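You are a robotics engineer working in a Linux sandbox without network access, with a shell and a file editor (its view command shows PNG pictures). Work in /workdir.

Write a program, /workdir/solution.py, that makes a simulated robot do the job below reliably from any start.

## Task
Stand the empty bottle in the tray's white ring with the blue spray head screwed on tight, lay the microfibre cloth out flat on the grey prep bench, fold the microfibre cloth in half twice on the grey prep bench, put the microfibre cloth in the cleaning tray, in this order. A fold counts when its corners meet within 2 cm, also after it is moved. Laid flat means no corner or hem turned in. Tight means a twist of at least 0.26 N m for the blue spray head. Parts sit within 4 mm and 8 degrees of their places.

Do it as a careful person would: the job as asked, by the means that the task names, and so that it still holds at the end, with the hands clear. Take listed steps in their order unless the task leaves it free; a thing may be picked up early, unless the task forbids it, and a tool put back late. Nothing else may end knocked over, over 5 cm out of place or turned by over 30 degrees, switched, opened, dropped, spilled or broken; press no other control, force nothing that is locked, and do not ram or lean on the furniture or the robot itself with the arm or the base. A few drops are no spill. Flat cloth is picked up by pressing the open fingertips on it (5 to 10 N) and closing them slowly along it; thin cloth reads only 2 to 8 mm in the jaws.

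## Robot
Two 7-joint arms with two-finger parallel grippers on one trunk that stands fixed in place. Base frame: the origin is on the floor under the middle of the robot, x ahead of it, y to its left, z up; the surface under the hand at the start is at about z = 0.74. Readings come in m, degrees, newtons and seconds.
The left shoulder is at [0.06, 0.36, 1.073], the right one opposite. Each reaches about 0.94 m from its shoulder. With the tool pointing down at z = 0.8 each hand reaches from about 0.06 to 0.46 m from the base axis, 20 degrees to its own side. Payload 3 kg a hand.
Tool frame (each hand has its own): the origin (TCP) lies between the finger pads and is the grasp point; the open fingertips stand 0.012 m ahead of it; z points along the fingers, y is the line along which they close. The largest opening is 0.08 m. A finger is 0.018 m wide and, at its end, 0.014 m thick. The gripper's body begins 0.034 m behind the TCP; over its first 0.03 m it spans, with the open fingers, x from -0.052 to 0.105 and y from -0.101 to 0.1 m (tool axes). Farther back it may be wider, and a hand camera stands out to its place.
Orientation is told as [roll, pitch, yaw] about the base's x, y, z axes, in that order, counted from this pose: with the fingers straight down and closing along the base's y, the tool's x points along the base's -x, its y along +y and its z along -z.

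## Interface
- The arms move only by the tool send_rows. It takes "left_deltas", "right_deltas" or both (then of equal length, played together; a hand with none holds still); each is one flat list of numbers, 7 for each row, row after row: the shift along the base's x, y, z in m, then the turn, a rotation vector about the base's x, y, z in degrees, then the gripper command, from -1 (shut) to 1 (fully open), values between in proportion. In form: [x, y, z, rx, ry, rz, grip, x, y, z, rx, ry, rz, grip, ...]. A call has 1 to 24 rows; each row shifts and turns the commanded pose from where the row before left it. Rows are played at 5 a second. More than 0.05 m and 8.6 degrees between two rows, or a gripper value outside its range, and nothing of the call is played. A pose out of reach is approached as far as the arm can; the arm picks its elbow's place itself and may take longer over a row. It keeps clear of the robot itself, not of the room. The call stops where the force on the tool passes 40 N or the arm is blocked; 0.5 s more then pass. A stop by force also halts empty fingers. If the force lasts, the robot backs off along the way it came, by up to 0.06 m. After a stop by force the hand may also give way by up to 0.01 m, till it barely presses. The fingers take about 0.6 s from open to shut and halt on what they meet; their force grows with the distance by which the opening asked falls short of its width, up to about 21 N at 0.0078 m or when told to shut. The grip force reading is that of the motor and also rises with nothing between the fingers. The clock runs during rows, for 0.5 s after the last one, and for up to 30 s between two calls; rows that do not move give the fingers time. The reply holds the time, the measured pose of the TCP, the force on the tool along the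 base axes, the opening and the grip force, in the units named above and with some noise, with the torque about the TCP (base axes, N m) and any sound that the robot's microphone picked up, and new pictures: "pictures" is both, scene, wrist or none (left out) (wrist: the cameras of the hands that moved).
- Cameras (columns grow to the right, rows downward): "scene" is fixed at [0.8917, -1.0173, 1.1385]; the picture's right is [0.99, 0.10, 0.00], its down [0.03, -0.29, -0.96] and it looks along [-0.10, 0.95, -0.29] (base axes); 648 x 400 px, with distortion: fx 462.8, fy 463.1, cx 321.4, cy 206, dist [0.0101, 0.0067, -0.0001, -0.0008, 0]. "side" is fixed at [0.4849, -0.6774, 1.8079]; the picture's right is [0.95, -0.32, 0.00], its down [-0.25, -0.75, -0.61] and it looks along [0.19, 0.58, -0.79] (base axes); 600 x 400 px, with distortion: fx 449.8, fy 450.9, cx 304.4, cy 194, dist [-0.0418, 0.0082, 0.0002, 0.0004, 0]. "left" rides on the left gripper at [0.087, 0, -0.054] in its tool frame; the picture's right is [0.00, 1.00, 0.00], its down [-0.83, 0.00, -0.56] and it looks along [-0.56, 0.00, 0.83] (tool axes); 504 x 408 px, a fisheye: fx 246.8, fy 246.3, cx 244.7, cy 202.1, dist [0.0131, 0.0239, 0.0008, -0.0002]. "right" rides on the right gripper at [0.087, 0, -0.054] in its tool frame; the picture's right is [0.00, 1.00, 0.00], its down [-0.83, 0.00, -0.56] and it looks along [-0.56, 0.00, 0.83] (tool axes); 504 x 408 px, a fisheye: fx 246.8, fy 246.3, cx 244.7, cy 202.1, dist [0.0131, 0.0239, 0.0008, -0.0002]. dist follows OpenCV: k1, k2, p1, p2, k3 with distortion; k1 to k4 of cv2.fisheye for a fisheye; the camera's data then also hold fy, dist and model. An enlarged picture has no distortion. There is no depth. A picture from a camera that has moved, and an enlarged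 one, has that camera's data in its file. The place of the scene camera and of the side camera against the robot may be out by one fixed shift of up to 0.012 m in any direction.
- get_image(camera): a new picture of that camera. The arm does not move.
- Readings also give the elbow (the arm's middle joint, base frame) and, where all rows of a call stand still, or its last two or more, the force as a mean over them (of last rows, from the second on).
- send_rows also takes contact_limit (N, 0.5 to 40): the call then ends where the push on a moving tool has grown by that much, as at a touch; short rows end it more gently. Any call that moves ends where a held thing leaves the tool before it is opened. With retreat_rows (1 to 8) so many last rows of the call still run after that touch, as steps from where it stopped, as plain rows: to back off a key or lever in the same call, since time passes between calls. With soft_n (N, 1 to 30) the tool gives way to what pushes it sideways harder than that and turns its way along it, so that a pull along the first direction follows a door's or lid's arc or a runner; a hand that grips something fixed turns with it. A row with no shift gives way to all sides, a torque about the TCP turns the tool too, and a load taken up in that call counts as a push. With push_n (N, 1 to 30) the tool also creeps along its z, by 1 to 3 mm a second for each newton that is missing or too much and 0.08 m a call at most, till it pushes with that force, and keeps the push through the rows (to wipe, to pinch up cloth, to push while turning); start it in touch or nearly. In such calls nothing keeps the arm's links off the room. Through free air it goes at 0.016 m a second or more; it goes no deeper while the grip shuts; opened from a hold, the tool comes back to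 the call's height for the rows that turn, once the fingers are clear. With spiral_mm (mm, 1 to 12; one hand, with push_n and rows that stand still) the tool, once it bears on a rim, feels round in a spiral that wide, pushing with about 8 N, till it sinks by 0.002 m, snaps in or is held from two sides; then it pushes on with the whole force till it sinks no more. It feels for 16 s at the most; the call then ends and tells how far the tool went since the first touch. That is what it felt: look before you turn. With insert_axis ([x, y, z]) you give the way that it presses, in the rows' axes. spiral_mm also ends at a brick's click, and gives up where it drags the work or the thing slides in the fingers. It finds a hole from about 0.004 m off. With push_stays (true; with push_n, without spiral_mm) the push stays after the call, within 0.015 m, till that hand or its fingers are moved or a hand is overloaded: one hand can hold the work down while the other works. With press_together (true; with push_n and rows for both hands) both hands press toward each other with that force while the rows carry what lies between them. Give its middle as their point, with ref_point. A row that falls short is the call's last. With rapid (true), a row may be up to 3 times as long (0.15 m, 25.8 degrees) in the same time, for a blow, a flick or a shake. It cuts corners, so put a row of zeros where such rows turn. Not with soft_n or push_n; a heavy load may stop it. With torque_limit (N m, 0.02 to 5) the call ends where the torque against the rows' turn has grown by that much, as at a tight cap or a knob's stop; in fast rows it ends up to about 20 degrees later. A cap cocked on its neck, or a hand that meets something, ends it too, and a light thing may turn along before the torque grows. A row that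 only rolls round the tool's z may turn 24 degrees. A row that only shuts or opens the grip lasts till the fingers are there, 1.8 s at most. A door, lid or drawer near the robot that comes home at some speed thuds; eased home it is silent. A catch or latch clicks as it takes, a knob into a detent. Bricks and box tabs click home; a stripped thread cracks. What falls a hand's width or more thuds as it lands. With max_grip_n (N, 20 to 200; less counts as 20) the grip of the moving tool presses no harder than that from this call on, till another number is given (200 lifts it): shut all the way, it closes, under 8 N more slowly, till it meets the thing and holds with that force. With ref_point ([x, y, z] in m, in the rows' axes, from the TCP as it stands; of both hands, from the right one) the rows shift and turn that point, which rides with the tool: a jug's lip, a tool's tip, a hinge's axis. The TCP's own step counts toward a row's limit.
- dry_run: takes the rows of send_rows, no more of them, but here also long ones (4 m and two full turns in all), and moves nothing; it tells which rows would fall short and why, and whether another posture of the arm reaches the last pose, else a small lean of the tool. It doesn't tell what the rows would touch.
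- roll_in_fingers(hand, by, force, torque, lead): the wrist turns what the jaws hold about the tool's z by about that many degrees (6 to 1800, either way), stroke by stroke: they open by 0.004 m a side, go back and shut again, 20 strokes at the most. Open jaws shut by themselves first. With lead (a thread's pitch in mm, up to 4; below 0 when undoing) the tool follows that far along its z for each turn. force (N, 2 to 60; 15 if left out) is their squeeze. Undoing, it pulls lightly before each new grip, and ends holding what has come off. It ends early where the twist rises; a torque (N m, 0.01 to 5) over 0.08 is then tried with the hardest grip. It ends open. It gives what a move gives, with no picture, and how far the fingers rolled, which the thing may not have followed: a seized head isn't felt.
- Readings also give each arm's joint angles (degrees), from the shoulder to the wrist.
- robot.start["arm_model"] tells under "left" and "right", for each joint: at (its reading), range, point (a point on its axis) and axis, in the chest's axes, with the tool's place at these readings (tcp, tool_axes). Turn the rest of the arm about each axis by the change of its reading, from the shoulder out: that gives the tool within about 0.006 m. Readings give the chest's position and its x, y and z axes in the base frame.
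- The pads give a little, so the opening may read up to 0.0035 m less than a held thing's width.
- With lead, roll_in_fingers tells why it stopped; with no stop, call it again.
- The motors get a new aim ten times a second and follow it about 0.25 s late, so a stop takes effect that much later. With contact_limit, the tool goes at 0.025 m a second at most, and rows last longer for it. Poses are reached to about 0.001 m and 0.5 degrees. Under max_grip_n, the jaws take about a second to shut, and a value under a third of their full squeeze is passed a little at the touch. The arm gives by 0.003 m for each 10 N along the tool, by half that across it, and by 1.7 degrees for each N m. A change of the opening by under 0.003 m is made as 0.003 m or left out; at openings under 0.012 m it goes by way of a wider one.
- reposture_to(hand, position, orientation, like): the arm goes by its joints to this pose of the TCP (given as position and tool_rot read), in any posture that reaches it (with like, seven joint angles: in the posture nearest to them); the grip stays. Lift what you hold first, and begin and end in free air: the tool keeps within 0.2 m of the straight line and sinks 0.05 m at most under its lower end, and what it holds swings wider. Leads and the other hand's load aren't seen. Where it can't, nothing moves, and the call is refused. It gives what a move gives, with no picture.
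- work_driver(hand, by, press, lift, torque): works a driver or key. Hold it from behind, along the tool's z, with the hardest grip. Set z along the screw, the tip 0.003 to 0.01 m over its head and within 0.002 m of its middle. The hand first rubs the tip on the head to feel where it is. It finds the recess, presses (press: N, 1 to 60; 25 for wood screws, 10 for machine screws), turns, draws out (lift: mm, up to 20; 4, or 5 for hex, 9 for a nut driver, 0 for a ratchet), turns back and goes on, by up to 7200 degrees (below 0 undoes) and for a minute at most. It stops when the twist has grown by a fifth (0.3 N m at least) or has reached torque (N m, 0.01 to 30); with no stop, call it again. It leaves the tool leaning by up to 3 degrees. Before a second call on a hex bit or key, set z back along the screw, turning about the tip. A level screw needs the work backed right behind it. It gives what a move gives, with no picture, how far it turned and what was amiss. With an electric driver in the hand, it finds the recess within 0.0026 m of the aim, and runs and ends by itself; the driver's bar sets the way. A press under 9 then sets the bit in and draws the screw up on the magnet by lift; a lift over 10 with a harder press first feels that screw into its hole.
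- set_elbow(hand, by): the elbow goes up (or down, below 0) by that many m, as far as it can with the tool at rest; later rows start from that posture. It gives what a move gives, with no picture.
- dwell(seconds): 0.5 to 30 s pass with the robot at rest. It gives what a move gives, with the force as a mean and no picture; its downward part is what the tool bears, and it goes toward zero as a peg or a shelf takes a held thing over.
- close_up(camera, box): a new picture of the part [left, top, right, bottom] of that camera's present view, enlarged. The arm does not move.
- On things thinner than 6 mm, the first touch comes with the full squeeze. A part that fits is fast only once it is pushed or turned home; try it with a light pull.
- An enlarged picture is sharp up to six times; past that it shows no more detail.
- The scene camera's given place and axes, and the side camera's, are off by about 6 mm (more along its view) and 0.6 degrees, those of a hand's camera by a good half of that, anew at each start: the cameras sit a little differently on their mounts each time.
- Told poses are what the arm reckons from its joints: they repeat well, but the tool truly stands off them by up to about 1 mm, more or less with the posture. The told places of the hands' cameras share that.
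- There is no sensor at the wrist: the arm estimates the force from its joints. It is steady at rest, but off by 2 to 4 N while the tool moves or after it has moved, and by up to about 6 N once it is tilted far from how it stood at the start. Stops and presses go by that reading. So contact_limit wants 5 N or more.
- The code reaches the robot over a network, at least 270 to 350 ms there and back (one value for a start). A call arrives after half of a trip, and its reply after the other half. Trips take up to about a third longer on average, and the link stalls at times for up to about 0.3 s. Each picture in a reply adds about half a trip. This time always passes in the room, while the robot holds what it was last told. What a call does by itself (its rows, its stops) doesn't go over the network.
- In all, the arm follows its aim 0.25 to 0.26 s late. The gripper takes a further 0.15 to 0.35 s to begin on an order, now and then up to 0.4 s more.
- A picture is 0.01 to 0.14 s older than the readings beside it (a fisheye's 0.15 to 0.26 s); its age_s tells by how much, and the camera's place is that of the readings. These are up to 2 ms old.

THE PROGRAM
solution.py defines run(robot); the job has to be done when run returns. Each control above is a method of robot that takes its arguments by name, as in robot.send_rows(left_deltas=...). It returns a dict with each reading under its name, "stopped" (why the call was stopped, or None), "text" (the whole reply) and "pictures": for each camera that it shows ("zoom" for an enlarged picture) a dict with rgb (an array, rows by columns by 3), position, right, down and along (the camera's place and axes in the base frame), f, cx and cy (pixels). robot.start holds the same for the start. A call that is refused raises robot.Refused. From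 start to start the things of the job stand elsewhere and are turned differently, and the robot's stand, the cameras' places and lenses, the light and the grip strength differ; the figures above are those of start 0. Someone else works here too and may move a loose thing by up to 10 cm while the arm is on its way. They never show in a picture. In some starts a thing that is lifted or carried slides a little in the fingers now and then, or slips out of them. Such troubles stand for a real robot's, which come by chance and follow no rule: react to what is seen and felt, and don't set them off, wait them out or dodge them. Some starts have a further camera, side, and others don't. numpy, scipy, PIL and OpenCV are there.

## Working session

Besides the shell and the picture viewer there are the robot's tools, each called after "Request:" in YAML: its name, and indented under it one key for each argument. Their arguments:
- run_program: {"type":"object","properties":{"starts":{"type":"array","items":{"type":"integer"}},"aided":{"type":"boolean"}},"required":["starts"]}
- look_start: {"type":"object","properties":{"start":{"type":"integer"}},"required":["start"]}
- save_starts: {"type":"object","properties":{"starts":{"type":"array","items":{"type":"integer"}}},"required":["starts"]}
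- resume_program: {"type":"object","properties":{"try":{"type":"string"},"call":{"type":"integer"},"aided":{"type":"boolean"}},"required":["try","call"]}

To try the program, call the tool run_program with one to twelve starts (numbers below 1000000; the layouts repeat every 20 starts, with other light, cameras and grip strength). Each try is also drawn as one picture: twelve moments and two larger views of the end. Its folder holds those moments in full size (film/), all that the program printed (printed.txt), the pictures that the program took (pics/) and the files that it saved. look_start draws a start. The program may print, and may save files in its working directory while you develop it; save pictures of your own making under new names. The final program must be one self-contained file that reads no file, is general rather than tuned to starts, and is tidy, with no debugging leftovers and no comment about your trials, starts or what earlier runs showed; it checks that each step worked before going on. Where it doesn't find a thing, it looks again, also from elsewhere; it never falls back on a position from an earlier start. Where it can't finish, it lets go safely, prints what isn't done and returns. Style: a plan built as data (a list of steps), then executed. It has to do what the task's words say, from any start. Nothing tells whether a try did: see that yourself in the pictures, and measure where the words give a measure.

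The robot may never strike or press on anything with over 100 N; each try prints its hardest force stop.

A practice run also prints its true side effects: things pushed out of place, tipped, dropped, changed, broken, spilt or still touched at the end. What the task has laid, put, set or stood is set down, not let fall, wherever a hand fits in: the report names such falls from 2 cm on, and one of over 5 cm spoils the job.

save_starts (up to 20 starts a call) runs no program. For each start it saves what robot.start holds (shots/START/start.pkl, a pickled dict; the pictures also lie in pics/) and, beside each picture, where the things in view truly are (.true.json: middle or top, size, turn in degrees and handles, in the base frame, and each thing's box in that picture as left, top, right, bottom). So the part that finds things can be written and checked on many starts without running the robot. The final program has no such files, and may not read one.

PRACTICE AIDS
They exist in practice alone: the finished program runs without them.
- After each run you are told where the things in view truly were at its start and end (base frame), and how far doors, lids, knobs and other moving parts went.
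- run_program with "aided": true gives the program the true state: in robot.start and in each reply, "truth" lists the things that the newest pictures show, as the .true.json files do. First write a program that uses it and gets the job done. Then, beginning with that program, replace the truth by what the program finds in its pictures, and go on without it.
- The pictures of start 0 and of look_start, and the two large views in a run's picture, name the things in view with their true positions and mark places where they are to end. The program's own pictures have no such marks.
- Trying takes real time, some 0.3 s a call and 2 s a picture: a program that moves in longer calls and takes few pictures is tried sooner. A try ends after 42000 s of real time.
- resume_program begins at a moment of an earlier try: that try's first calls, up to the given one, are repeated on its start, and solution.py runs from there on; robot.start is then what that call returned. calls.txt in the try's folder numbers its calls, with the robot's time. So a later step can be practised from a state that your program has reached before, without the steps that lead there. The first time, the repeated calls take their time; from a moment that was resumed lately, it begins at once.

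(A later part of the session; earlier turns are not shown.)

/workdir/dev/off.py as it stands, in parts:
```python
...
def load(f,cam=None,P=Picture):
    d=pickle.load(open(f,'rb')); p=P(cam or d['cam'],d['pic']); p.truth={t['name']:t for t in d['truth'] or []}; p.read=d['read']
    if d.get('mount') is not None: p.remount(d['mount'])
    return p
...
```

```bash
cd /workdir; cat src/b_see.py; cat dev/hook.py dev/v.py dev/x3.py dev/res2.py dev/build.py dev/ed.py; ls dev runs
```

```text
# ---------------------------------------------------------------- the things and how they look

STAND_TOP, STAND_RADIUS = 0.892, 0.012
TRAY_HALF, TRAY_RIM = np.array([0.15, 0.11]), 0.766
RING_TOP, RING_RADIUS, RING_WALL = 0.764, 0.0262, 0.0036
# The bottle's own origin is under its foot; these are heights over it.
LABEL_LOW, LABEL_HIGH, LABEL_RADIUS = 0.0595, 0.0937, 0.023
# The head's own origin is the point of its axis by which it is gripped, and its x points along the nozzle.
HEAD_IN_STAND, HEAD_ON_NECK, HEAD_SCREWED = 0.920, 0.937, 0.932
TUBE_LENGTH, NOZZLE_X, NOZZLE_RADIUS = 0.165, 0.033, 0.0074
HEAD_SIDE = np.array([[-26.0, 6.5, -3.2], [-25.3, 8.4, -3.3], [-19.6, 7.0, 7.8], [-15.8, 8.9, 10.1],
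                      [-10.3, 8.8, 12.3], [24.1, 8.8, 12.7], [25.8, 6.1, 12.7], [25.4, 8.1, 4.1]]) / 1000
HEAD_HULL = np.concatenate([HEAD_SIDE, HEAD_SIDE * [1, -1, 1], circle(0.014, -0.0397), circle(0.014, -0.0197)])
CLOTH_LENGTH, CLOTH_WIDTH, FOLDED_TOP = 0.333, 0.254, 0.755
DIRECTIONS = circle(1.0, 0.0, 36)[:, :2]

# What one picture shows of a thing: the pixels of its outline or rim.
Sighting = namedtuple('Sighting', 'picture pixels')
Tray = namedtuple('Tray', 'middle along score')
# A corner of an outline, with its angle close to the point and farther from it.
Tip = namedtuple('Tip', 'place outward angle wide_angle')


class Mount:
    """What is known of how a hand's camera sits off its told place."""

    def __init__(self):
        self.error = np.zeros(6)
        self.spread = np.diag([0.0022, 0.0022, 0.006, 0.25, 0.25, 0.25])


def pose_frame(pose):
    """A pose is a place, a lean about x and y, and a yaw."""
    return turned([pose[3], pose[4], 0]) @ turned([0, 0, pose[5]])


def fit_pose(sightings, misfit, guess, spread, mount=None):
    """The pose that explains the sightings best, and the typical misfit left. A mount is refined along with it."""
    guess, spread = np.asarray(guess, float), np.asarray(spread, float)

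    def misfits(x):
        if mount:
            for sighting in sightings:
                sighting.picture.remount(mount.error + mount.spread @ x[6:])
        return np.concatenate([misfit(sighting, guess + spread * x[:6]) for sighting in sightings])

    def residuals(x, tolerance):
        scaled = misfits(x) / tolerance
        return np.concatenate([np.sign(scaled) * np.sqrt(np.log1p(scaled ** 2)), x])

    x = np.zeros(12 if mount else 6)
    for tolerance in (0.003, 0.0005):
        result = least_squares(residuals, x, args=(tolerance,), max_nfev=30)
        x = result.x
    left_over = float(np.percentile(np.abs(misfits(x)), 80))
    if mount and left_over < 0.0006:
        doubt = np.linalg.inv(result.jac.T @ result.jac)[6:, 6:] + 0.01 * np.eye(6)
        mount.error, mount.spread = mount.error + mount.spread @ x[6:], mount.spread @ np.linalg.cholesky(doubt)
    return guess + spread * x[:6], left_over


def outline_misfit(sighting, points, directions=DIRECTIONS):
    """By how much the picture of these points stands out beyond the outline seen, in each direction."""
    picture = sighting.picture
    gaps = (picture.pixels(points) @ directions.T).max(0) - (sighting.pixels @ directions.T).max(0) - 0.5
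    return gaps * picture.pixel_size(points.mean(0))


def head_misfit(sighting, pose):
    """The parts of the collar that lie behind the white nozzle and trigger are left out."""
    frame = pose_frame(pose)
    sights = (sighting.picture.position - pose[:3]) @ frame - HEAD_HULL
    crossing = HEAD_HULL + sights * (NOZZLE_X - HEAD_HULL[:, :1]) / np.maximum(sights[:, :1], 1e-6)
    hidden = (HEAD_HULL[:, 2] < -0.01) & (np.abs(crossing[:, 1]) < NOZZLE_RADIUS) & (crossing[:, 2] < 0.014)
    return outline_misfit(sighting, HEAD_HULL[~hidden] @ frame.T + pose[:3])


def label_misfit(sighting, pose):
    """Only the label's lower edge and sides count: its upper edge runs out into the clear wall."""
    picture, frame = sighting.picture, pose_frame(pose)
    eye = (picture.position - pose[:3]) @ frame
    half = np.arccos(min(LABEL_RADIUS / np.linalg.norm(eye[:2]), 0.9))
    angles = np.arctan2(eye[1], eye[0]) + np.linspace(-half, half, 31)
    arc = LABEL_RADIUS * np.stack([np.cos(angles), np.sin(angles), 0 * angles], 1)
    points = np.concatenate([arc + LABEL_LOW * UP, arc + LABEL_HIGH * UP]) @ frame.T + pose[:3]
    down = bearing(picture.pixels(points[15]) - picture.pixels(points[46]))
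    return outline_misfit(sighting, points, np.stack([heading(down + turn) for turn in range(-85, 86, 10)]))


def ring_misfit(sighting, pose):
    return np.linalg.norm(sighting.picture.on_level(sighting.pixels, pose[2]) - pose[:2], axis=1) - RING_RADIUS


def fit_head(sightings, guess, height_doubt, lean_doubt, mount=None):
    """The pose of the standing head near this guess, whichever way it is turned."""
    fits = [fit_pose([sighting], head_misfit, [*guess[:5], yaw], [0.02, 0.02, max(height_doubt, 0.004), 0, 0, 60])
            for sighting in sightings for yaw in (0, 90, 180, 270)]
    yaw = min(fits, key=lambda fit: fit[1])[0][5]
    middle = np.mean([pose[:2] for pose, _ in fits if abs(nearest_turn(pose[5] - yaw, 0)) < 15], axis=0)
    return fit_pose(sightings, head_misfit, [*middle, *guess[2:5], yaw], [0.02, 0.02, height_doubt, lean_doubt, lean_doubt, 20], mount)


def head_front(picture):
    """The pixels of the head's upper front corners, from the step to the white nozzle, where glare may hide the blue."""
    line = np.arange(0.014, 0.038, 0.0001)[:, None] * [1, 0, 0] + HEAD_SIDE[6] * UP
    band = line + np.linspace(-0.003, 0.003, 7)[:, None, None] * [0, 1, 0]
    red = cv2.GaussianBlur(picture.colours(picture.pixels(band))[..., 0].mean(0, keepdims=True), (11, 1), 0)[0]
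    return picture.pixels([line[np.gradient(red).argmax()] + HEAD_SIDE[6] * [0, side, 0] for side in (1, -1)])


def patches(picture, colour, z, smallest, largest):
    """The patches of a colour whose breadth at the height z is within these bounds, as (place, outline)."""
    found = []
    for outline in blobs(colour(picture.rgb), 12):
        place = at(picture.on_level(outline.mean(0), z), z)
        breadth = np.sqrt(cv2.contourArea(outline)) * picture.pixel_size(place)
        if smallest < breadth < largest:
            found.append((place, outline))
    return found


def heads_in(picture, z):
    return patches(picture, blue, z - 0.005, 0.018, 0.055)


def labels_in(picture, z=BENCH + (LABEL_LOW + LABEL_HIGH) / 2, colour=pale_yellow):
    """As `patches`, with each place moved from the label's face to the bottle's axis."""
    return [(place + 0.017 * at(unit((place - picture.position)[:2]), 0), outline)
            for place, outline in patches(picture, colour, z, 0.016, 0.05)]


def agreed_place(pictures, find):
    """The place over the bench at which most pictures, two at least, show the thing."""
    found = [[place for place, _ in find(picture)] for picture in pictures]

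    def votes(place):
        return sum(any(np.linalg.norm(np.cross(unit(other - picture.position), place - picture.position)) < 0.025
                       for other in others) for picture, others in zip(pictures, found))

    ranked = [(votes(place), -distance(place, picture.position), tuple(place))
              for picture, places in zip(pictures, found) if picture.fisheye
              for place in places if 0.25 < place[0] < 1.0 and -0.5 < place[1] < 0.8]
    return np.array(max(ranked)[2]) if ranked and max(ranked)[0] >= 2 else None


def bench_edge_in(picture):
    """The x of the bench's near edge: the last long step from a darker grey to a lighter one."""
    chart = Chart(picture, [0.1, picture.position[1] - 0.35], [0.5, picture.position[1] + 0.2], BENCH, 0.002)
    light = lightness(chart.rgb)
    steps = np.median(np.where(chart.seen[4:] & chart.seen[:-4], light[4:] - light[:-4], 0), axis=1)
    rows = np.flatnonzero(steps > 0.14)
    return chart.places([0, rows[-1]])[0] if len(rows) else None


def tray_in(picture):
    """The tray, as the best match of its dark rim against the lighter bench."""
    chart = Chart(picture, [0.1, 0.0], [0.95, 0.9], TRAY_RIM, 0.003)
    light = lightness(chart.rgb)
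    light[~chart.seen] = np.median(light[chart.seen])
    offsets = np.stack(np.mgrid[-70:71, -70:71], -1) * chart.cell
    over_bench = (chart.seen & (np.arange(len(light))[:, None] * chart.cell + chart.low[0] > 0.3)).astype(np.uint8)
    matches = []
    for yaw in range(-90, 90, 3):
        along = heading(yaw)
        outside = (np.abs(offsets @ np.stack([along, leftward(along)], 1)) - TRAY_HALF).max(-1)
        bench, rim = (outside > 0.002) & (outside < 0.012), (outside < -0.002) & (outside > -0.012)
        _, score, _, pixel = cv2.minMaxLoc(cv2.filter2D(light, -1, bench / bench.sum() - rim / rim.sum()), over_bench)
        matches.append((score, pixel, yaw))
    score, pixel, yaw = max(matches)
    return Tray(chart.places(pixel), heading(yaw), score) if score > 0.7 else None


def ring_in(picture, near, within):
    """The middle of a light ring on a dark ground."""
    chart = Chart(picture, near - within, near + within, RING_TOP, 0.001)
    light = np.where(chart.seen, lightness(chart.rgb), 0).astype(np.float32)
    ridge = cv2.dilate(light, np.ones((3, 3)))

    def moved(image, offset):
        return np.roll(image, tuple(-np.round(offset / chart.cell).astype(int)), (0, 1))

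    score = np.mean([np.clip(moved(ridge, way * RING_RADIUS)
                             - np.maximum(moved(light, way * 0.017), moved(light, way * 0.035)), -1, 1)
                     for way in DIRECTIONS[::2]], axis=0)
    _, best, _, pixel = cv2.minMaxLoc(cv2.GaussianBlur(score, (0, 0), 1.0))
    return chart.places(pixel) if best > 0.3 else None


def ring_rim(picture, middle):
    """Pixels along the middle of the ring's top face, found between its two edges."""
    radii = np.arange(RING_RADIUS - 0.006, RING_RADIUS + 0.006, 0.0001)
    pixels = picture.pixels(at(middle, RING_TOP) + circle(1.0, 0.0, 36)[:, None] * radii[None, :, None])
    slope = np.gradient(cv2.GaussianBlur(picture.colours(pixels).mean(-1), (9, 1), 0), axis=1)
    wall = round(RING_WALL / 0.0001)
    return pixels[np.arange(36), (slope[:, :-wall] - slope[:, wall:]).argmax(1) + wall // 2]


class Cloth:
    """The cloth's outline on the bench, with a point to about each millimetre."""

    def __init__(self, outline, whole):
        self.outline, self.whole = outline, whole
        self.spread = cv2.contourArea(outline.astype(np.float32)) / (CLOTH_LENGTH * CLOTH_WIDTH)
        box = cv2.boxPoints(cv2.minAreaRect((1000 * outline).astype(np.float32))) / 1000
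        self.middle = box.mean(0)
        box = box[np.argsort([bearing(corner - self.middle) for corner in box])]
        first = int(np.argmin([(box[i] + box[i - 1])[0] for i in range(4)]))
        # The corners of the enclosing rectangle: near left, near right, far left, far right.
        self.box = box[[first - 1, first, first - 2, first - 3]]
        self.depth, self.breadth = distance(self.box[0], self.box[2]), distance(self.box[0], self.box[1])
        self.away, self.across = unit(self.box[2] - self.box[0]), unit(self.box[0] - self.box[1])
        self.corners = np.array([self.farthest(unit(sign_x * self.away + sign_y * self.across))
                                 for sign_x, sign_y in ((-1, 1), (-1, -1), (1, 1), (1, -1))])
        self.tips = self._tips()

    def farthest(self, way):
        reach = self.outline @ way
        return self.outline[reach > reach.max() - 0.0007].mean(0)

    def reach(self, near, outward):
        """By how much the outline stands out beyond this place, which is close to an edge."""
        out, along = ((self.outline - near) @ np.stack([outward, leftward(outward)], 1)).T
        edge = out[(np.abs(out) < 0.035) & (np.abs(along) < 0.01)]
        if not len(edge):
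            raise Trouble('the cloth is not where it was')
        return np.percentile(edge, 60)

    def corner_of(self, hold):
        """Where the edge of a hold, taken at the hold itself, meets the next edge."""
        along = -unit(hold.offset)
        return (hold.tip + hold.outward * self.reach(hold.tip + hold.offset, hold.outward)
                + along * self.reach(hold.tip - 0.018 * hold.outward, along))

    def tip_near(self, place, within):
        tip = min(self.tips, key=lambda tip: distance(tip.place, place), default=None)
        return tip if tip and distance(tip.place, place) < within else None

    def _bends(self, arm):
        """At each point of the outline, the middle line and the angle of the chords to the points this far along it."""
        before, after = (np.roll(self.outline, shift, 0) - self.outline for shift in (arm, -arm))
        before, after = (way / (np.linalg.norm(way, axis=1, keepdims=True) + 1e-9) for way in (before, after))
        return before + after, np.degrees(np.arccos(np.clip((before * after).sum(1), -1, 1)))

    def _tips(self):
        (inwards, angles), (_, wide_angles) = self._bends(22), self._bends(40)
        tips, outline = [], self.outline.astype(np.float32)
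        for i in np.argsort(angles)[:np.count_nonzero(angles < 150)]:
            place, inward = self.outline[i], unit(inwards[i])
            if (all(distance(place, tip.place) > 0.02 for tip in tips)
                    and cv2.pointPolygonTest(outline, tuple(place + 0.005 * inward), False) > 0):
                tips.append(Tip(place, -inward, angles[i], wide_angles[i]))
        return tips


def cloth_in(picture, near, within, z=BENCH + 0.003):
    """The largest deep yellow patch round this place."""
    chart = Chart(picture, near - within, near + within, z, 0.001)
    deep = deep_yellow(chart.rgb) & chart.seen
    hidden = cv2.dilate((~chart.seen).astype(np.uint8), np.ones((5, 5)), borderType=cv2.BORDER_CONSTANT, borderValue=1)
    for outline in blobs(yellow(chart.rgb) & chart.seen, 1500):
        inside = cv2.fillPoly(np.zeros(deep.shape, np.uint8), [outline.astype(np.int32)], 1) > 0
        if deep[inside].mean() > 0.3:
            return Cloth(chart.places(outline), whole=not hidden[inside].any())
    return None


def top_edge(picture, near, outward):
    """A place on the edge of the uppermost layer, and its direction: the innermost light hem that ends in a step down."""
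    cell, choices = 0.00025, []
    offsets = np.arange(-0.04, 0.012, cell)

    def band(image, start, end):
        return np.mean([np.roll(image, -shift, 1) for shift in range(round(start / cell), round(end / cell))], axis=0)

    for slant in range(-16, 17):
        way = heading(bearing(outward) + 90 + slant)
        places = near + offsets[:, None] * outward + np.arange(-0.01, 0.01, cell)[:, None, None] * way
        rgb = picture.colours(picture.pixels(np.insert(places, 2, FOLDED_TOP, -1)))
        light = lightness(rgb[..., :2])
        hem = np.clip(band(light, -0.00275, -0.0005) - band(light, -0.006, -0.00375), -0.1, 0.12).mean(0)
        step = np.clip(band(light, -0.002, -0.0005) - band(light, 0, 0.001), -0.1, 0.12).mean(0)
        beyond = 1 - yellow(rgb).mean(0)
        found = (offsets > -0.034) & ((hem > 0.04) & (step > 0.05) | (beyond > 0.5))
        if found.any():
            i = found.argmax() + np.argmax((hem + step)[found.argmax():][:6])
            choices.append((offsets[i], hem[i] + step[i], way))
    if not choices:
        raise Trouble('the cloth is not where it was')
    innermost = min(offset for offset, _, _ in choices)
    offset, _, way = max((choice for choice in choices if choice[0] < innermost + 0.0025), key=lambda choice: choice[1])
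    return near + offset * outward, way


def corner_gap(picture, near, away, outward):
    """How far apart the corners of the layers lie at this place: those in the outline and that of the uppermost layer."""
    chart = Chart(picture, near - 0.045, near + 0.045, FOLDED_TOP, 0.0005)
    outlines = blobs(yellow(chart.rgb) & chart.seen, 2000)
    if not outlines:
        raise Trouble('the cloth is not where it was')
    outline = chart.places(outlines[0])
    tips = [outline[np.argmax(outline @ way)] for way in (away + 0.3 * outward, outward + 0.3 * away)]
    corner = away * (tips[0] @ away) + outward * (tips[1] @ outward)
    side, side_way = top_edge(picture, corner - 0.028 * away, outward)
    front, front_way = top_edge(picture, side + 0.028 * away - 0.015 * outward, away)
    tips.append(side + side_way * ((front - side) @ leftward(front_way)) / (side_way @ leftward(front_way)))
    return max(distance(one, other) for one in tips for other in tips)


# ================= development logging
import os, pickle, sys, traceback
_S = int(os.getcwd().split('start')[-1]) if 'start' in os.getcwd() else 0
_truth = {}; _n = [0]; _job = [None]
def _log(*a):
    with open('log.txt', 'a') as f: print(*a, file=f)
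def _mm(v): return '(' + ' '.join('%d' % round(x * 1000) for x in v) + ')'
def _state(b):
    for t in b.readings.get('truth') or []: _truth[t['name']] = t
    r = b.readings; out = []
    for h in HANDS: out.append('%s%s y%d w%.1f' % (h[0].upper(), _mm(b.place(h)), yaw_of(h, b.place(h), b.frame(h)), b.width(h) * 1000))
    if 'bottle' not in b.posts:
        out.append('T%.2f/%.2f' % (r['left_torque'][2], r['right_torque'][2]))
        for k, n in (('b', 'empty spray bottle'), ('h', 'blue spray head')):
            if n in _truth: t = _truth[n]; out.append('%s%s y%d t%d' % (k, _mm(t['centre']), t['yaw'], t['tilt']))
    elif 'microfibre cloth' in _truth:
        t = _truth['microfibre cloth']; out.append(' '.join(_mm(np.array(c) - [0, 0, .74]) for c in t['own_corners']) + ' %s top%d' % (t['lies_open'], t['top_z'] * 1000 - 740))
    return ' '.join(out)
def _who():
    return '/'.join([f.name for f in traceback.extract_stack() if f.filename == __file__ and not f.name.startswith(('_', '<')) and f.name not in ('run', 'move_both', 'sight', 'travel')][-2:])
_move, _picture, _init = Body.move, Body.picture, Job.__init__
def _jinit(self, robot): _init(self, robot); _job[0] = self
def _mv(self, *a, **k):
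    try: return _move(self, *a, **k)
    finally:
        r = self.readings
        ex = [l[:160] for l in r['text'].split('\n') if not l.startswith(('time', 'left_', 'right_', 'left j', 'right j', 'chest', 'taken'))]
        _log('%.0f' % r['time'], _who(), _state(self), *ex)
def _pic(self, camera, box=None):
    p = _picture(self, camera, box); r = self.readings; _n[0] += 1; name = '%03d_%s' % (_n[0], _who().split('/')[-1]); st = _state(self)
    pickle.dump({'pic': r['pictures'][camera if box is None else 'zoom'], 'truth': list(_truth.values()), 'cam': camera, 'mount': self.mounts[camera].error if camera in self.mounts else None,
                 'read': {k: v for k, v in r.items() if k not in ('pictures', 'arm_model')}}, open(name + '.pkl', 'wb'))
    cv2.imwrite(name + '.jpg', r['pictures'][camera if box is None else 'zoom']['rgb'][:, :, ::-1])
    if box is None: _log('%.0f' % r['time'], 'PIC', name, camera)
    return p
Body.move, Body.picture, Job.__init__ = _mv, _pic, _jinit
def _wrap(name, show):
    f = globals()[name]
    def _g(*a, **k):
        v = f(*a, **k); _log('   >', name, show(v)); return v
    globals()[name] = _g
_wrap('fit_pose', lambda v: '%s %s %.2f' % (np.round(v[0][:3] * 1000, 1), np.round(v[0][3:], 1), v[1] * 1000)) if 0 else None
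_wrap('see_head', lambda v: '%s %s' % (np.round(v[:3] * 1000, 1), np.round(v[3:], 1)))
_wrap('head_in_hand', lambda v: '%s %s' % (np.round(v[:3] * 1000, 1), np.round(v[3:], 1)))
_wrap('see_bottle', lambda v: np.round(v * 1000, 1)); _wrap('fit_ring', lambda v: np.round(v * 1000, 1)); _wrap('corner_in', _mm); _wrap('cinch', lambda v: '%.2f' % v)
_wrap('see_cloth', lambda c: 'd%.0f b%.0f s%.2f gaps%s corners %s' % (c.depth * 1000, c.breadth * 1000, c.spread, _mm(np.linalg.norm(c.corners - c.box, axis=1)), ' '.join(map(_mm, c.corners))))
def _gaps():
    c = np.array(_truth['microfibre cloth']['own_corners']); D = c[:, None] - c[None]
    return np.linalg.norm(D[..., :2], axis=-1) * 1000, np.linalg.norm(D, axis=-1) * 1000
def _step(s):
    def _do(job):
        _log('==', s.what)
        try: s.do(job)
        except Exception as e: _log('!!', repr(e)); raise
        t = job.body.readings['time']
        if 'microfibre cloth' in _truth:
            h, d = _gaps()
            if s.do is lay_flat: print('flat t%d open %s' % (t, _truth['microfibre cloth']['lies_open']))
            if s.do is fold_once: print('fold1', np.sort(h, 1)[:, 1].round().astype(int)[[0, 2]], np.sort(d, 1)[:, 1].max().round())
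            if s.do in (fold_again, stow_cloth): print(s.do.__name__, 't%d xy %d 3d %d' % (t, h.max(), d.max()))
    _do.__name__ = s.do.__name__
    return _do
_dos = {s.do: _step(s) for s in PLAN}
PLAN[:] = [s._replace(do=_dos[s.do], again_from=_dos[s.again_from]) for s in PLAN]

_CAP, _CYCLES = 900, 2
MOST_REFOLDS = 0
def _variant(n):
    global FIRST_FOLD, SECOND_FOLD
    v = ((_S + n) % 2, (_S // 2 + n) % 3)
    FIRST_FOLD = FIRST_FOLD._replace(short=[0.0, 0.004][v[0]])
    SECOND_FOLD = SECOND_FOLD._replace(short=[-0.010, -0.018, -0.010][v[1]], rise=[0.102, 0.102, 0.113][v[1]])
    return v

# ================= parallel experiment
def _rel(job, tag):
    _state(job.body); c = np.array(_truth['microfibre cloth']['own_corners']); c[:, 2] -= .74
    h, d = _gaps(); away, across = job.cloth.away, job.cloth.across
    if away[0] < 0.7: away, across = np.array([1., 0]), np.array([0, 1.])
    R = np.array([[*away, 0], [*across, 0], [0, 0, 1]]); c = c[_order[0]] @ R.T
    if tag.startswith('f1'): s = ' '.join(_mm([*(c[a] - c[b])[:2], c[a][2], c[b][2]]) for a, b in ((1, 0), (3, 2)))
    else: s = 'z%d ' % round(c[0][2] * 1000) + ' '.join(_mm([*(c[a] - c[0])[:2], c[a][2]]) for a in (1, 3, 2)) + ' xy %d 3d %d' % (h.max(), d.max())
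    _log('##', tag, 't%d' % job.body.readings['time'], s, 'top%d' % (_truth['microfibre cloth']['top_z'] * 1000 - 740), 'd%.0f b%.0f a%.0f' % (job.cloth.depth * 1000, job.cloth.breadth * 1000, bearing(job.cloth.away)), 'est', *_est); _est.clear()
_order = [None]; _cycle = [0]
def _note_order(job):
    _state(job.body); c = np.array(_truth['microfibre cloth']['own_corners'])[:, :2]
    _order[0] = [int(np.argmin(np.linalg.norm(c - job.cloth.corners[k], axis=1))) for k in (3, 1, 2, 0)]   # far right, near right, far left, near left
def _around(i, before, tag, after=lambda job: 0):
    s = PLAN[i]
    def _do(job):
        before(job)
        try: s.do(job)
        except Exception: _rel(job, tag + ' FAILED'); raise
        _rel(job, tag); after(job)
    PLAN[i] = s._replace(do=_do)
def _b1(job):
    v = _variant(_cycle[0]); _cycle[0] += 1
    _note_order(job); _log('## flat t%d' % job.body.readings['time'], _truth['microfibre cloth']['lies_open'], v)
_slide = slide_beside_tray
def slide_beside_tray(job):
    _slide(job); _rel(job, 'slid')
_gap0 = corner_gap; _est = []
def corner_gap(*a):
    g = _gap0(*a); _est.append('%.0f' % (g * 1000)); return g
_i = len(PLAN) - 4
_around(_i, _b1, 'f1'); _around(_i + 1, lambda job: 0, 'f2'); _around(_i + 2, lambda job: 0, 'tray')
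PLAN[-1:-1] = PLAN[_i - 1:-1] * (_CYCLES - 1)
_mv0 = Body.move
class _Late(BaseException): pass
def _mv1(self, *a, **k):
    if self.readings['time'] > _CAP: raise _Late
    return _mv0(self, *a, **k)
Body.move = _mv1
_run = run
def run(robot):
    try: _run(robot)
    except _Late: print('time cap')

# ================= resumed experiments
import glob as _glob, time as _time
def _take_variant():
    lines = open('/workdir/dev/q/queue.txt').read().split('\n')
    open('/workdir/dev/q/queue.txt', 'w').write('\n'.join(lines[1:])); return lines[0]
def _restore(robot, folder):
    job = Job(robot); b = job.body
    for f in sorted(_glob.glob(folder + '/0[0-4]*.pkl')):
        d = pickle.load(open(f, 'rb'))
        if d['mount'] is not None: b.mounts[d['cam']].error = d['mount']
        T = {t['name']: t for t in d['truth']}
    _truth.update(T); b.cameras = ['scene', 'left', 'right']
    job.stand = np.array(T['steel stand']['centre'][:2]); b.posts['stand'] = Post(job.stand, STAND_RADIUS, STAND_TOP)
    job.tray = Tray(np.array(T['cleaning tray']['centre'][:2]), heading(0), 1); job.edge = job.tray.middle[0] - 0.205; b.shelf = job.edge + SHELF_FROM_EDGE
    job.ring = job.tray.middle + [0.108, 0.04]; b.posts['bottle'] = Post(job.ring, 0.04, 0.945)
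    return job
_order = [None]
def _c(job):
    _state(job.body); c = np.array(_truth['microfibre cloth']['own_corners']) - [0, 0, .74]
    if _order[0] is None:
        k = np.argsort(c[:, 1]); r, l = k[:2], k[2:]; _order[0] = [r[np.argmax(c[r, 1])], r[np.argmin(c[r, 1])], l[np.argmin(c[l, 1])], l[np.argmax(c[l, 1])]]
    return c[_order[0]]
def _rel(job, tag):
    c = _c(job); h, d = _gaps(); R = np.array([[*job.cloth.away, 0], [*job.cloth.across, 0], [0, 0, 1]]); c = c @ R.T
    print(tag, ' '.join(_mm([*(c[a] - c[0])[:2], c[a][2]]) for a in (1, 2, 3)), 'xy %d 3d %d' % (h.max(), d.max()), 'd%.0f b%.0f' % (job.cloth.depth * 1000, job.cloth.breadth * 1000))
_close = close_on_cloth
def close_on_cloth(job, holds, pinch):
    a = _c(job); _close(job, holds, pinch); b = _c(job)
    print('w%.1f z%.1f' % (job.body.width('left') * 1000, job.body.place('left')[2] * 1000), 'moved BR', _mm((b - a)[0][:2]), 'TL', _mm((b - a)[2]), 'BL', _mm((b - a)[3]))
def _fold2(job):
    global MOST_REFOLDS, lift_left_end
    MOST_REFOLDS = 0; lift = lift_left_end
    def lift_left_end(job, hold, pinch):
        if _n[0] > 50: raise Trouble('MISS')
        r = lift(job, hold, pinch); _n[0] += 50
        if not r: raise Trouble('MISS')
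        return r
    try: fold_again(job)
    finally: lift_left_end = lift
    _rel(job, 'f2')
def run(robot):
    code = _take_variant(); t0 = _time.time()
    job = _restore(robot, '/workdir/runs/034_start%d' % _S)
    job.body.picture('left'); see_cloth(job, _c(job)[:, :2].mean(0) - [0.083, 0], 0.3)
    print(code); globals()['job'] = job
    try: exec(code, globals())
    except Trouble as e: print(e)
    print('real %.0f' % (_time.time() - t0))
import sys, glob
parts=[open(f).read() for f in sorted(glob.glob('/workdir/src/[a-z]_*.py'))]
open('/workdir/dev/core.py','w').write(''.join(parts))
if len(sys.argv)>1:
    open('/workdir/solution.py','w').write(''.join(parts)+''.join(open(f).read() for f in sys.argv[1:] if f!='clean'))
A,B,C,D,E_,F=['/workdir/src/'+n for n in ('a_geom.py','b_see.py','c_body.py','d_bottle.py','e_cloth.py','f_plan.py')]
def sub(path, old, new, count=1):
    s=open(path).read(); assert old in s, (path, old[:70]); open(path,'w').write(s.replace(old,new,count))
def between(path, start, end, new):
    s=open(path).read(); a=s.index(start); b=s.index(end,a+1) if end else len(s); open(path,'w').write(s[:a]+new+s[b:])
dev:
__pycache__
base.py
build.py
cg.py
core.py
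counter
ed.py
fake.py
fast.py
hook.py
kin.py
lg.py
mock.py
mont.py
moved.py
off.py
opt.py
q
r_fold.py
rep.py
res2.py
resume.py
rig2.py
st2.py
stage.py
v.py
v2.py
x1.py
x2.py
x3.py
zs.py

runs:
002_start0
003_start0
004_start0
005_start0
006_start0
007_start0
008_start0
009_start0
009_start1
009_start11
009_start2
009_start7
009_start9
010_start10
010_start12
010_start13
010_start14
010_start4
010_start5
010_start6
010_start8
011_start0
011_start11
011_start2
011_start4
011_start5
011_start7
011_start8
011_start9
012_start0
012_start108
012_start22
012_start31
012_start44
012_start59
012_start65
012_start73
012_start87
012_start9
013_start44
014_start44
015_start44
016_start44
017_start44
018_start44
019_start44
020_start44
021_start44
022_start44
023_start15
023_start16
023_start17
023_start18
023_start19
023_start2
023_start3
024_start19
024_start2
024_start8
024_start9
025_start13
025_start19
025_start2
025_start4
025_start8
025_start9
026_start19
026_start2
026_start4
026_start8
027_start4
028_start4
029_start4
030_start120
030_start121
030_start122
030_start123
030_start124
030_start125
030_start126
030_start127
030_start128
030_start129
030_start130
030_start131
031_start132
031_start133
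031_start134
031_start135
031_start136
031_start137
031_start138
031_start139
031_start140
031_start141
031_start142
031_start143
032_start144
032_start145
032_start146
032_start147
032_start148
032_start149
032_start150
032_start151
032_start152
032_start153
032_start154
032_start155
033_start156
033_start157
033_start158
033_start159
033_start160
033_start161
033_start162
033_start163
033_start164
033_start165
033_start166
033_start167
034_start168
034_start169
034_start170
034_start171
034_start172
034_start173
034_start174
034_start175
034_start176
034_start177
034_start178
034_start179
035_start177
036_start177
037_start177
038_start177
039_start177
040_start177
041_start177
042_start175
043_start175
044_start170
045_start170
```

```bash
cd /workdir; for s in runs/034_start*; do echo "=== $s"; grep -B1 '^!!' $s/log.txt | grep -v '^--' | cut -c1-230; done | head -150
```

```text
=== runs/034_start168
529 travel_alone/go L(419 268 877) y0 w30.4 R(519 74 1042) y30 w80.0 (271 -96 15) (488 138 15) (449 279 7) (503 5 8) 0.53 top31
!! Trouble('a pose is out of reach')
626 PIC 094_pinch_cloth right
!! Trouble('the cloth is not where it was')
809 pinch_cloth/close_on_cloth L(373 243 767) y-87 w40.2 R(382 50 765) y91 w40.2 (693 286 6) (365 274 14) (372 20 5) (706 40 7) 1.0 top14 left hand out of reach, approached as far as the arm can: row 6 (row 6: the arm would meet t
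!! Trouble('a pose is out of reach')
=== runs/034_start169
348 travel_alone/go L(407 244 880) y0 w30.3 R(500 58 1044) y30 w80.0 (283 -129 26) (329 184 5) (412 266 8) (454 -17 3) 0.45 top34 right hand out of reach, approached as far as the arm can: row 1
!! Trouble('a pose is out of reach')
874 travel_alone/go L(408 246 878) y0 w30.3 R(498 55 1042) y30 w80.0 (450 98 2) (253 -112 11) (499 -47 7) (422 271 2) 0.67 top22
!! Trouble('a pose is out of reach')
899 find_diagonal/trail_from_right_hand L(430 512 1077) y-30 w80.0 R(487 -39 755) y62 w2.5 (451 98 2) (271 -119 11) (488 -38 20) (428 265 2) 0.7 top22
!! Trouble('a hand would strike the stand or the bottle')
=== runs/034_start170
308 lay_by_hem/lay_down L(627 206 997) y-90 w2.5 R(628 21 998) y89 w3.2 (503 -28 2) (628 10 247) (637 230 261) (500 227 2) 0.43 top264
!! Trouble('the hands would meet')
   > see_cloth d168 b268 s0.50 gaps(5 5 6 6) corners (540 252) (538 -12) (700 248) (697 -10)
!! Trouble('the lower layer does not come between the fingers')
=== runs/034_start171
498 PIC 088_see_tray left
!! Trouble('the cloth has not the size of a neat fold')
627 find_diagonal/trail_from_right_hand L(429 514 1080) y-30 w80.1 R(476 -234 760) y95 w2.7 (435 -138 2) (476 -256 1) (380 -320 15) (384 -243 12) 0.38 top36 stops so far: 1, the hardest at 52 N
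!! Trouble('a hand would strike the stand or the bottle')
=== runs/034_start172
254 travel_alone/go L(441 307 878) y0 w30.2 R(524 111 1041) y29 w79.9 (326 -87 8) (529 139 2) (442 323 14) (559 15 2) 0.62 top19
!! Trouble('a pose is out of reach')
384 travel_alone/go L(440 307 877) y0 w30.0 R(523 111 1040) y30 w79.7 (373 -82 14) (507 181 2) (451 334 2) (517 51 2) 0.42 top28 right hand out of reach, approached as far as the arm can: row 1
!! Trouble('a pose is out of reach')
627 check_fold/go L(677 60 973) y-89 w79.9 R(429 -361 1076) y29 w79.9 (710 90 3) (707 82 16) (720 333 11) (706 346 7) 0.51 top20 left hand out of reach, approached as far as the arm can: row 2 (row 2: joint 1 at its end (1 is at t
!! Trouble('a pose is out of reach')
=== runs/034_start173
675 PIC 096_take_short_hem right
!! Trouble('no corner of the doubled cloth lies free')
793 PIC 105_take_short_hem right
!! Trouble('no corner of the doubled cloth lies free')
=== runs/034_start174
305 open_out/lay_down L(319 280 1109) y-91 w1.8 R(320 58 1108) y89 w3.6 (277 3 89) (321 51 354) (315 280 360) (289 -35 296) 0.16 top366
!! Trouble('a hand would strike the stand or the bottle')
   > see_cloth d170 b269 s0.51 gaps(6 4 8 9) corners (541 300) (539 36) (704 295) (696 36)
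!! Trouble('the lower layer does not come between the fingers')
=== runs/034_start175
338 pinch_cloth/close_on_cloth L(394 252 789) y-92 w39.8 R(384 58 790) y87 w40.1 (704 5 3) (372 28 7) (385 282 8) (718 255 2) 1.0 top9 stops so far: 1 stopped in row 5 (left hand): the arm was blocked (arm near the other arm); the
!! Trouble('stopped in row 5 (left hand): the arm was blocked (arm near the other arm); the commanded pose is now the measured one')
363 pinch_cloth/close_on_cloth L(389 248 766) y-92 w39.8 R(382 61 765) y87 w40.1 (704 5 3) (372 28 7) (385 282 8) (718 255 2) 1.0 top9 stops so far: 2 stopped in row 8 (left hand): the arm was blocked (arm near the other arm); the
!! Trouble('stopped in row 8 (left hand): the arm was blocked (arm near the other arm); the commanded pose is now the measured one')
   > see_cloth d171 b271 s0.51 gaps(8 7 10 12) corners (558 283) (523 21) (719 255) (676 -2)
!! Trouble('the lower layer does not come between the fingers')
=== runs/034_start176
253 PIC 054_take_short_hem right
!! Trouble('no corner of the doubled cloth lies free')
=== runs/034_start177
   > see_cloth d169 b268 s0.51 gaps(9 4 10 8) corners (531 254) (531 -9) (690 249) (695 0)
!! Trouble('the lower layer does not come between the fingers')
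663 pinch_cloth/close_on_cloth L(415 218 792) y-57 w3.2 R(484 75 859) y88 w43.9 (497 -71 2) (417 215 44) (500 72 11) (277 -146 13) 0.55 top56 right hand out of reach, approached as far as the arm can: row 1 (row 1: the arm would m
!! Trouble('a pose is out of reach')
=== runs/034_start178
305 check_fold/go L(642 34 974) y-89 w79.6 R(429 -360 1078) y29 w80.0 (701 12 14) (713 30 2) (688 277 9) (693 259 12) 0.52 top18 left hand out of reach, approached as far as the arm can: row 2 (row 2: joint 1 at its end (1 is at t
!! Trouble('a pose is out of reach')
826 PIC 106_take_short_hem right
!! Trouble('no corner of the doubled cloth lies free')
=== runs/034_start179
306 fold_once L(513 352 884) y-87 w1.9 R(523 155 882) y92 w3.3 (521 130 138) (695 129 2) (689 377 2) (510 381 133) 0.6 top145
!! Trouble('a hand would strike the stand or the bottle')
531 PIC 074_pinch_cloth left
!! Trouble('the cloth is not where it was')
   > corner_in (527 70)
!! Trouble('the cloth lies where a hand cannot take it')
   > corner_in (526 70)
!! Trouble('the cloth lies where a hand cannot take it')
706 PIC 088_take_short_hem right
!! Trouble('no corner of the doubled cloth lies free')
796 PIC 095_take_short_hem right
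!! Trouble('no corner of the doubled cloth lies free')
```

```bash
cd /workdir; grep -H '^##' runs/034_start*/log.txt | sed 's/runs.034_start//; s/.log.txt:##//' | cut -c1-170
```

```text
168 flat t302 0.99 (0, 0)
168 f1 t338 (-7 -12 13 6) (17 -17 17 6) top21 d174 b270 a-0 est 17 25
168 f2 t368 z2 (-8 -13 2) (1 -16 8) (-15 -12 16) xy 19 3d 24 top43 d171 b140 a2 est 1
168 slid t389 z2 (-8 -11 2) (1 -16 8) (-15 -12 16) xy 19 3d 23 top40 d172 b141 a-3 est
168 tray t413 z6 (-8 -9 6) (0 -10 12) (-13 0 21) xy 16 3d 19 top48 d180 b146 a0 est 10
168 flat t798 1.0 (1, 1)
168 f1 FAILED t809 (-335 -5 5 7) (-328 3 14 6) top14 d334 b257 a3 est
168 flat t828 1.0 (0, 2)
168 f1 t865 (-15 -12 9 9) (1 -9 10 2) top27 d170 b271 a2 est 20 6
169 flat t523 1.0 (1, 0)
169 f1 t564 (-8 -15 12 2) (4 -9 16 4) top19 d170 b269 a-1 est 18 12
169 f2 t613 z2 (-8 -8 4) (0 -27 5) (-11 -20 17) xy 27 3d 27 top37 d174 b143 a0 est 9
169 slid t630 z2 (-9 -9 5) (-1 -27 5) (-12 -20 15) xy 27 3d 27 top33 d174 b144 a-1 est
169 tray t656 z6 (-7 -9 9) (-4 -21 11) (-5 -8 21) xy 21 3d 22 top35 d179 b151 a-4 est 1
170 flat t522 1.0 (0, 1)
170 f1 t562 (-6 -10 13 2) (-1 -8 19 14) top24 d165 b269 a0 est 12 10
170 f2 FAILED t636 z2 (-6 -5 15) (-8 248 19) (-5 250 14) xy 255 3d 255 top21 d168 b268 a-0 est
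170 flat t870 1.0 (1, 2)
171 flat t335 1.0 (1, 1)
171 f1 t367 (-4 -10 22 3) (13 -13 14 2) top23 d172 b273 a-10 est 3 19
171 f2 t455 z2 (-1 -8 4) (3 -37 4) (2 -28 13) xy 37 3d 37 top36 d176 b152 a-8 est 7
171 slid t475 z2 (-1 -8 4) (2 -36 3) (2 -27 13) xy 36 3d 36 top32 d174 b150 a-1 est
171 tray FAILED t497 z6 (-6 -14 6) (-1 -41 7) (-3 -29 15) xy 41 3d 41 top37 d182 b160 a-4 est
171 flat t725 1.0 (0, 2)
171 f1 t762 (-5 -12 7 4) (14 -11 16 2) top22 d174 b269 a3 est 5 19
171 f2 t787 z2 (-1 -11 3) (2 -23 9) (-16 -12 23) xy 23 3d 29 top44 d174 b145 a1 est 18
171 slid t805 z2 (-2 -11 3) (1 -24 8) (-15 -12 22) xy 23 3d 27 top35 d175 b146 a-3 est
171 tray t835 z6 (1 -8 9) (-1 -15 15) (-11 -2 24) xy 16 3d 21 top38 d181 b149 a-6 est 16
172 flat t582 1.0 (0, 2)
172 f1 FAILED t627 (-3 -8 16 3) (14 -13 11 7) top20 d172 b269 a-1 est
172 flat t876 1.0 (1, 0)
173 flat t359 0.99 (1, 2)
173 f1 t394 (-8 -12 11 2) (6 -11 18 4) top19 d170 b269 a-0 est 14 14
173 f2 t422 z2 (-8 -10 5) (3 -19 6) (-5 -8 18) xy 19 3d 19 top40 d175 b145 a1 est 12
173 slid t439 z2 (-8 -9 5) (3 -19 6) (-4 -7 17) xy 19 3d 19 top34 d175 b145 a0 est
173 tray t463 z6 (-8 -7 9) (3 -20 9) (1 -7 19) xy 20 3d 20 top35 d184 b152 a0 est 13
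174 flat t481 1.0 (0, 0)
174 f1 t514 (-7 -12 13 13) (5 -10 22 9) top22 d171 b269 a-0 est 16 12
174 f2 FAILED t590 z13 (-7 -10 13) (-4 243 21) (-7 250 8) xy 260 3d 260 top25 d170 b269 a0 est
174 flat t861 1.0 (1, 1)
174 f1 t894 (-6 -8 7 7) (6 -11 13 2) top25 d170 b271 a-4 est 11 12
175 flat t328 1.0 (1, 0)
175 f1 FAILED t337 (-333 1 7 3) (-334 5 8 2) top9 d337 b257 a-4 est
175 flat t353 1.0 (0, 1)
175 f1 FAILED t363 (-333 1 7 3) (-334 5 8 2) top9 d337 b257 a-4 est
175 flat t378 1.0 (1, 2)
175 f1 t413 (-13 -13 16 2) (13 -13 15 2) top24 d173 b272 a-7 est 20 19
175 f2 FAILED t495 z3 (-14 -11 14) (-3 244 17) (-10 250 2) xy 260 3d 260 top25 d171 b271 a-7 est
175 flat t753 1.0 (0, 0)
175 f1 t786 (-12 -17 16 9) (18 -14 13 6) top19 d174 b273 a-3 est 22 22
175 f2 t813 z6 (-11 -14 6) (0 -22 8) (-14 -14 13) xy 22 3d 22 top42 d173 b139 a0 est 15
175 slid t830 z6 (-11 -15 5) (0 -22 8) (-13 -14 13) xy 22 3d 22 top37 d175 b141 a-4 est
175 tray t853 z10 (-13 -10 11) (-3 -12 14) (-15 -2 18) xy 16 3d 17 top41 d179 b145 a-2 est 16
176 flat t415 1.0 (0, 1)
176 f1 t454 (-14 -9 24 11) (-1 -14 22 10) top24 d168 b271 a0 est 18 2
176 f2 t481 z2 (-12 -11 9) (-3 -20 3) (-1 -11 12) xy 20 3d 20 top39 d176 b141 a1 est 11
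176 slid t502 z2 (-13 -12 9) (-3 -20 3) (-2 -11 12) xy 20 3d 20 top35 d176 b142 a-3 est
176 tray t536 z6 (-9 -2 12) (-2 -10 9) (2 4 13) xy 14 3d 14 top39 d184 b147 a6 est 14
176 flat t787 1.0 (1, 2)
176 f1 t819 (-17 -16 16 4) (10 -15 24 10) top24 d171 b274 a4 est 23 18
176 f2 t849 z2 (-18 -13 8) (3 -12 4) (-5 -3 12) xy 21 3d 22 top32 d179 b141 a7 est 11
176 slid t867 z2 (-17 -14 8) (3 -13 4) (-4 -3 12) xy 21 3d 22 top30 d176 b143 a-5 est
176 tray t898 z6 (-16 -6 14) (0 -5 11) (-2 9 15) xy 21 3d 21 top36 d185 b144 a2 est 16
177 flat t314 1.0 (1, 1)
177 f1 t350 (-8 -9 7 6) (12 -15 9 3) top22 d170 b269 a-1 est 12 19
177 f2 FAILED t425 z6 (-9 -2 6) (-1 253 10) (-4 257 2) xy 259 3d 259 top26 d169 b268 a1 est
178 flat t264 1.0 (0, 2)
178 f1 FAILED t305 (-13 -17 14 2) (4 -18 12 9) top18 d168 b270 a4 est
178 flat t443 1.0 (1, 0)
178 f1 t477 (-10 -20 6 7) (0 -15 19 5) top23 d167 b271 a-1 est 22 12
178 f2 t503 z4 (-10 -17 2) (0 -11 8) (-3 -6 15) xy 19 3d 19 top42 d174 b139 a1 est 16
178 slid t521 z3 (-11 -18 2) (0 -12 8) (-3 -6 14) xy 20 3d 20 top40 d174 b140 a-3 est
178 tray t547 z8 (-10 -11 7) (-3 -6 12) (-1 6 18) xy 18 3d 21 top43 d181 b147 a-4 est 18
179 flat t284 1.0 (1, 2)
179 f1 FAILED t306 (-174 8 138 2) (-179 11 133 2) top145 d336 b256 a2 est
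```

```bash
cd /workdir; for s in 172 178; do grep -B8 '^!!' runs/034_start$s/log.txt | grep -A8 check_fold | cut -c1-60,130-330 | head -12; done; cat > /tmp/j.py <<'E'
import pickle,glob,sys,numpy as np
def last(s,t):
    best=None
    for f in sorted(glob.glob(f'/workdir/runs/034_start{s}/*.pkl')):
        r=pickle.load(open(f,'rb'))['read']
        if r['time']<=t: best=(f,r)
    f,r=best
    print(f.split('/')[-1],r['time'])
    for h in('left','right'): print('  ',h,r[h+'_position'],r[h+'_tool_rot'],r[h+'_joint angles'],r[h+'_elbow'])
last(172,627);last(178,305);last(175,338);last(168,809);last(170,540);last(177,330)
r=pickle.load(open(sorted(glob.glob('/workdir/runs/034_start172/*.pkl'))[0],'rb'))
s=pickle.load(open(glob.glob('/workdir/shots/*/start.pkl')[0],'rb'))
for h in ('left','right'): print([j['range'] for j in s['arm_model'][h]['joints']] if 'joints' in s['arm_model'][h] else s['arm_model'][h])
E
python /tmp/j.py
```

```text
620 check_fold/go L(679 61 970) y-89 w79.9 R(429 -361 1076) left hand out of reach, approached as far as the arm can: row 4 (row 4: joint 1 at its end (1 is at the shoulder); short by 0.01 m and 0.0 degrees)
623 check_fold/go L(678 61 973) y-89 w79.9 R(429 -361 1076) left hand out of reach, approached as far as the arm can: row 2 (row 2: joint 1 at its end (1 is at the shoulder); short by 0.049 m and 0.0 degrees)
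625 check_fold/go L(678 61 973) y-89 w79.9 R(429 -361 1076) left hand out of reach, approached as far as the arm can: row 2 (row 2: joint 1 at its end (1 is at the shoulder); short by 0.033 m and 0.0 degrees)
627 check_fold/go L(677 60 973) y-89 w79.9 R(429 -361 1076) left hand out of reach, approached as far as the arm can: row 2 (row 2: joint 1 at its end (1 is at the shoulder); short by 0.022 m and 0.0 degrees)
!! Trouble('a pose is out of reach')
298 check_fold/go L(642 34 971) y-89 w79.6 R(429 -360 1078) left hand out of reach, approached as far as the arm can: row 3 (row 3: joint 1 at its end (1 is at the shoulder); short by 0.031 m and 0.0 degrees)
300 check_fold/go L(642 34 973) y-89 w79.6 R(429 -360 1078) left hand out of reach, approached as far as the arm can: row 2 (row 2: joint 1 at its end (1 is at the shoulder); short by 0.037 m and 0.0 degrees)
303 check_fold/go L(642 34 974) y-89 w79.6 R(429 -360 1078) left hand out of reach, approached as far as the arm can: row 2 (row 2: joint 1 at its end (1 is at the shoulder); short by 0.029 m and 0.0 degrees)
305 check_fold/go L(642 34 974) y-89 w79.6 R(429 -360 1078) left hand out of reach, approached as far as the arm can: row 2 (row 2: joint 1 at its end (1 is at the shoulder); short by 0.043 m and 0.0 degrees)
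!! Trouble('a pose is out of reach')
--
803 pinch_cloth/close_on_cloth L(359 -54 757) y-140 w44.1 R(5 2) 0.42 top36
811 pinch_cloth/close_on_cloth L(360 -56 756) y-140 w8.6 R(30 2) 0.41 top36
815 open_out/lay_doubled L(620 230 997) y-179 w3.1 R(530 -780.24 top260
818 open_out/lay_doubled L(630 264 998) y-179 w3.5 R(518 -11) 0.24 top262 stopped in row 1 (left hand): the force on the tool changed by as much as was asked; the commanded pose now lies on the row's line, as far along as the tool got
820 open_out/lay_doubled L(419 260 769) y-180 w3.5 R(311 -10top34
823 take_short_hem/release_cloth L(419 261 769) y-180 w3.1 R7) 0.4 top33
082_see_cloth.pkl 617.8
   left [0.6197, 0.1496, 0.9615] [-0.2, 17.4, -90.0] [152.5, -35.3, -118.7, 105.6, -47.3, 74.4, -37.6] [0.2838, 0.395, 1.3081]
   right [0.4287, -0.3607, 1.0758] [0.4, 0.2, 29.6] [-12.7, -32.7, 11.5, 149.0, 7.2, 63.7, -35.9] [-0.037, -0.321, 1.383]
060_see_cloth.pkl 295.4
   left [0.6127, 0.081, 0.9617] [0.1, 17.0, -89.7] [159.7, -42.7, -115.9, 98.7, -51.4, 80.6, -30.8] [0.312, 0.3741, 1.2812]
   right [0.4289, -0.3602, 1.0774] [0.2, 0.2, 29.8] [-10.1, -32.5, 9.2, 148.9, 5.6, 63.7, -34.7] [-0.037, -0.329, 1.383]
062_pinch_cloth.pkl 335.0
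   left [0.3927, 0.253, 0.8669] [2.9, -0.2, -92.6] [26.9, -8.4, -10.5, 167.1, -6.5, 18.3, -69.9] [0.0969, 0.358, 1.3969]
   right [0.3816, 0.0576, 0.8675] [-3.0, 0.1, 87.4] [-87.7, -19.6, 142.0, 132.8, 18.1, 31.4, -46.8] [0.1038, -0.1911, 1.3488]
107_pinch_cloth.pkl 804.7
   left [0.373, 0.2472, 0.8676] [3.0, 0.6, -87.2] [136.1, 32.4, -100.4, 165.0, 59.9, 34.7, -107.0] [0.0031, 0.1929, 1.3479]
   right [0.3839, 0.0533, 0.8693] [-3.1, 0.6, 91.8] [5.2, 21.7, 45.6, 132.0, -32.5, 35.1, -16.1] [0.224, -0.286, 1.3447]
073_pinch_cloth.pkl 528.4
   left [0.3863, 0.218, 0.8681] [3.2, 0.3, -90.9] [-5.2, -8.8, 32.2, 165.9, 9.3, 19.0, -72.8] [0.085, 0.318, 1.396]
   right [0.3807, 0.0263, 0.8674] [-3.0, 0.1, 89.1] [-87.9, -15.9, 140.5, 138.0, 15.8, 28.8, -49.0] [0.1071, -0.21, 1.3588]
061_pinch_cloth.pkl 321.2
   left [0.3793, 0.207, 0.8675] [2.7, 0.1, -89.0] [-15.2, -10.4, 46.3, 165.6, 17.6, 20.2, -74.8] [0.075, 0.302, 1.3939]
   right [0.3824, 0.017, 0.8685] [-3.1, 0.3, 90.9] [-90.6, -14.2, 142.3, 139.4, 12.8, 28.2, -49.4] [0.1121, -0.22, 1.363]
{'at': [0.66, -18.42, 0.54, 126.65, 0.18, 71.75, 1.11], 'range': [[-164.0, 164.0], [-99.0, 99.0], [-164.0, 164.0], [6.0, 174.0], [-164.0, 164.0], [-33.0, 179.0], [-209.0, 119.0]], 'point': [[0.06, 0.36, 0.0], [0.06, 0.36, 0.0], [-0.0398, 0.3611, 0.2998], [0.0384, 0.3595, 0.3259], [0.4289, 0.3516, 0.2841], [0.4289, 0.3516, 0.2841], [0.5169, 0.3499, 0.1771]], 'axis': [[0.0, 0.0, -1.0], [0.0114, 0.9999, 0.0], [0.3159, -0.0036, -0.9488], [0.0204, 0.9998, 0.003], [-0.9496, 0.0184, 0.3129], [0.0194, 0.9998, 0.0], [-0.0002, 0.0, 1.0]], 'slides': [False, False, False, False, False, False, False], 'tcp': [0.5169, 0.3499, 0.0771], 'tool_axes': [[-1.0, 0.0001, -0.0002], [0.0001, 1.0, 0.0], [0.0002, 0.0, -1.0]]}
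{'at': [17.54, -4.92, 5.25, 113.08, 0.47, 71.81, 22.6], 'range': [[-164.0, 164.0], [-99.0, 99.0], [-164.0, 164.0], [6.0, 174.0], [-164.0, 164.0], [-33.0, 179.0], [-209.0, 119.0]], 'point': [[0.06, -0.36, 0.0], [0.06, -0.36, 0.0], [0.0342, -0.3682, 0.3148], [0.1099, -0.3363, 0.3219], [0.4702, -0.1854, 0.2805], [0.4702, -0.1854, 0.2805], [0.5514, -0.1516, 0.1735]], 'axis': [[0.0, 0.0, 1.0], [-0.3013, 0.9535, 0.0], [-0.0818, -0.0258, 0.9963], [-0.3871, 0.922, -0.0079], [0.877, 0.3655, -0.312], [-0.3847, 0.923, -0.0001], [0.0003, 0.0, -1.0]], 'slides': [False, False, False, False, False, False, False], 'tcp': [0.5515, -0.1516, 0.0735], 'tool_axes': [[-1.0, -0.0005, -0.0003], [-0.0005, 1.0, 0.0], [0.0003, 0.0, -1.0]]}
```

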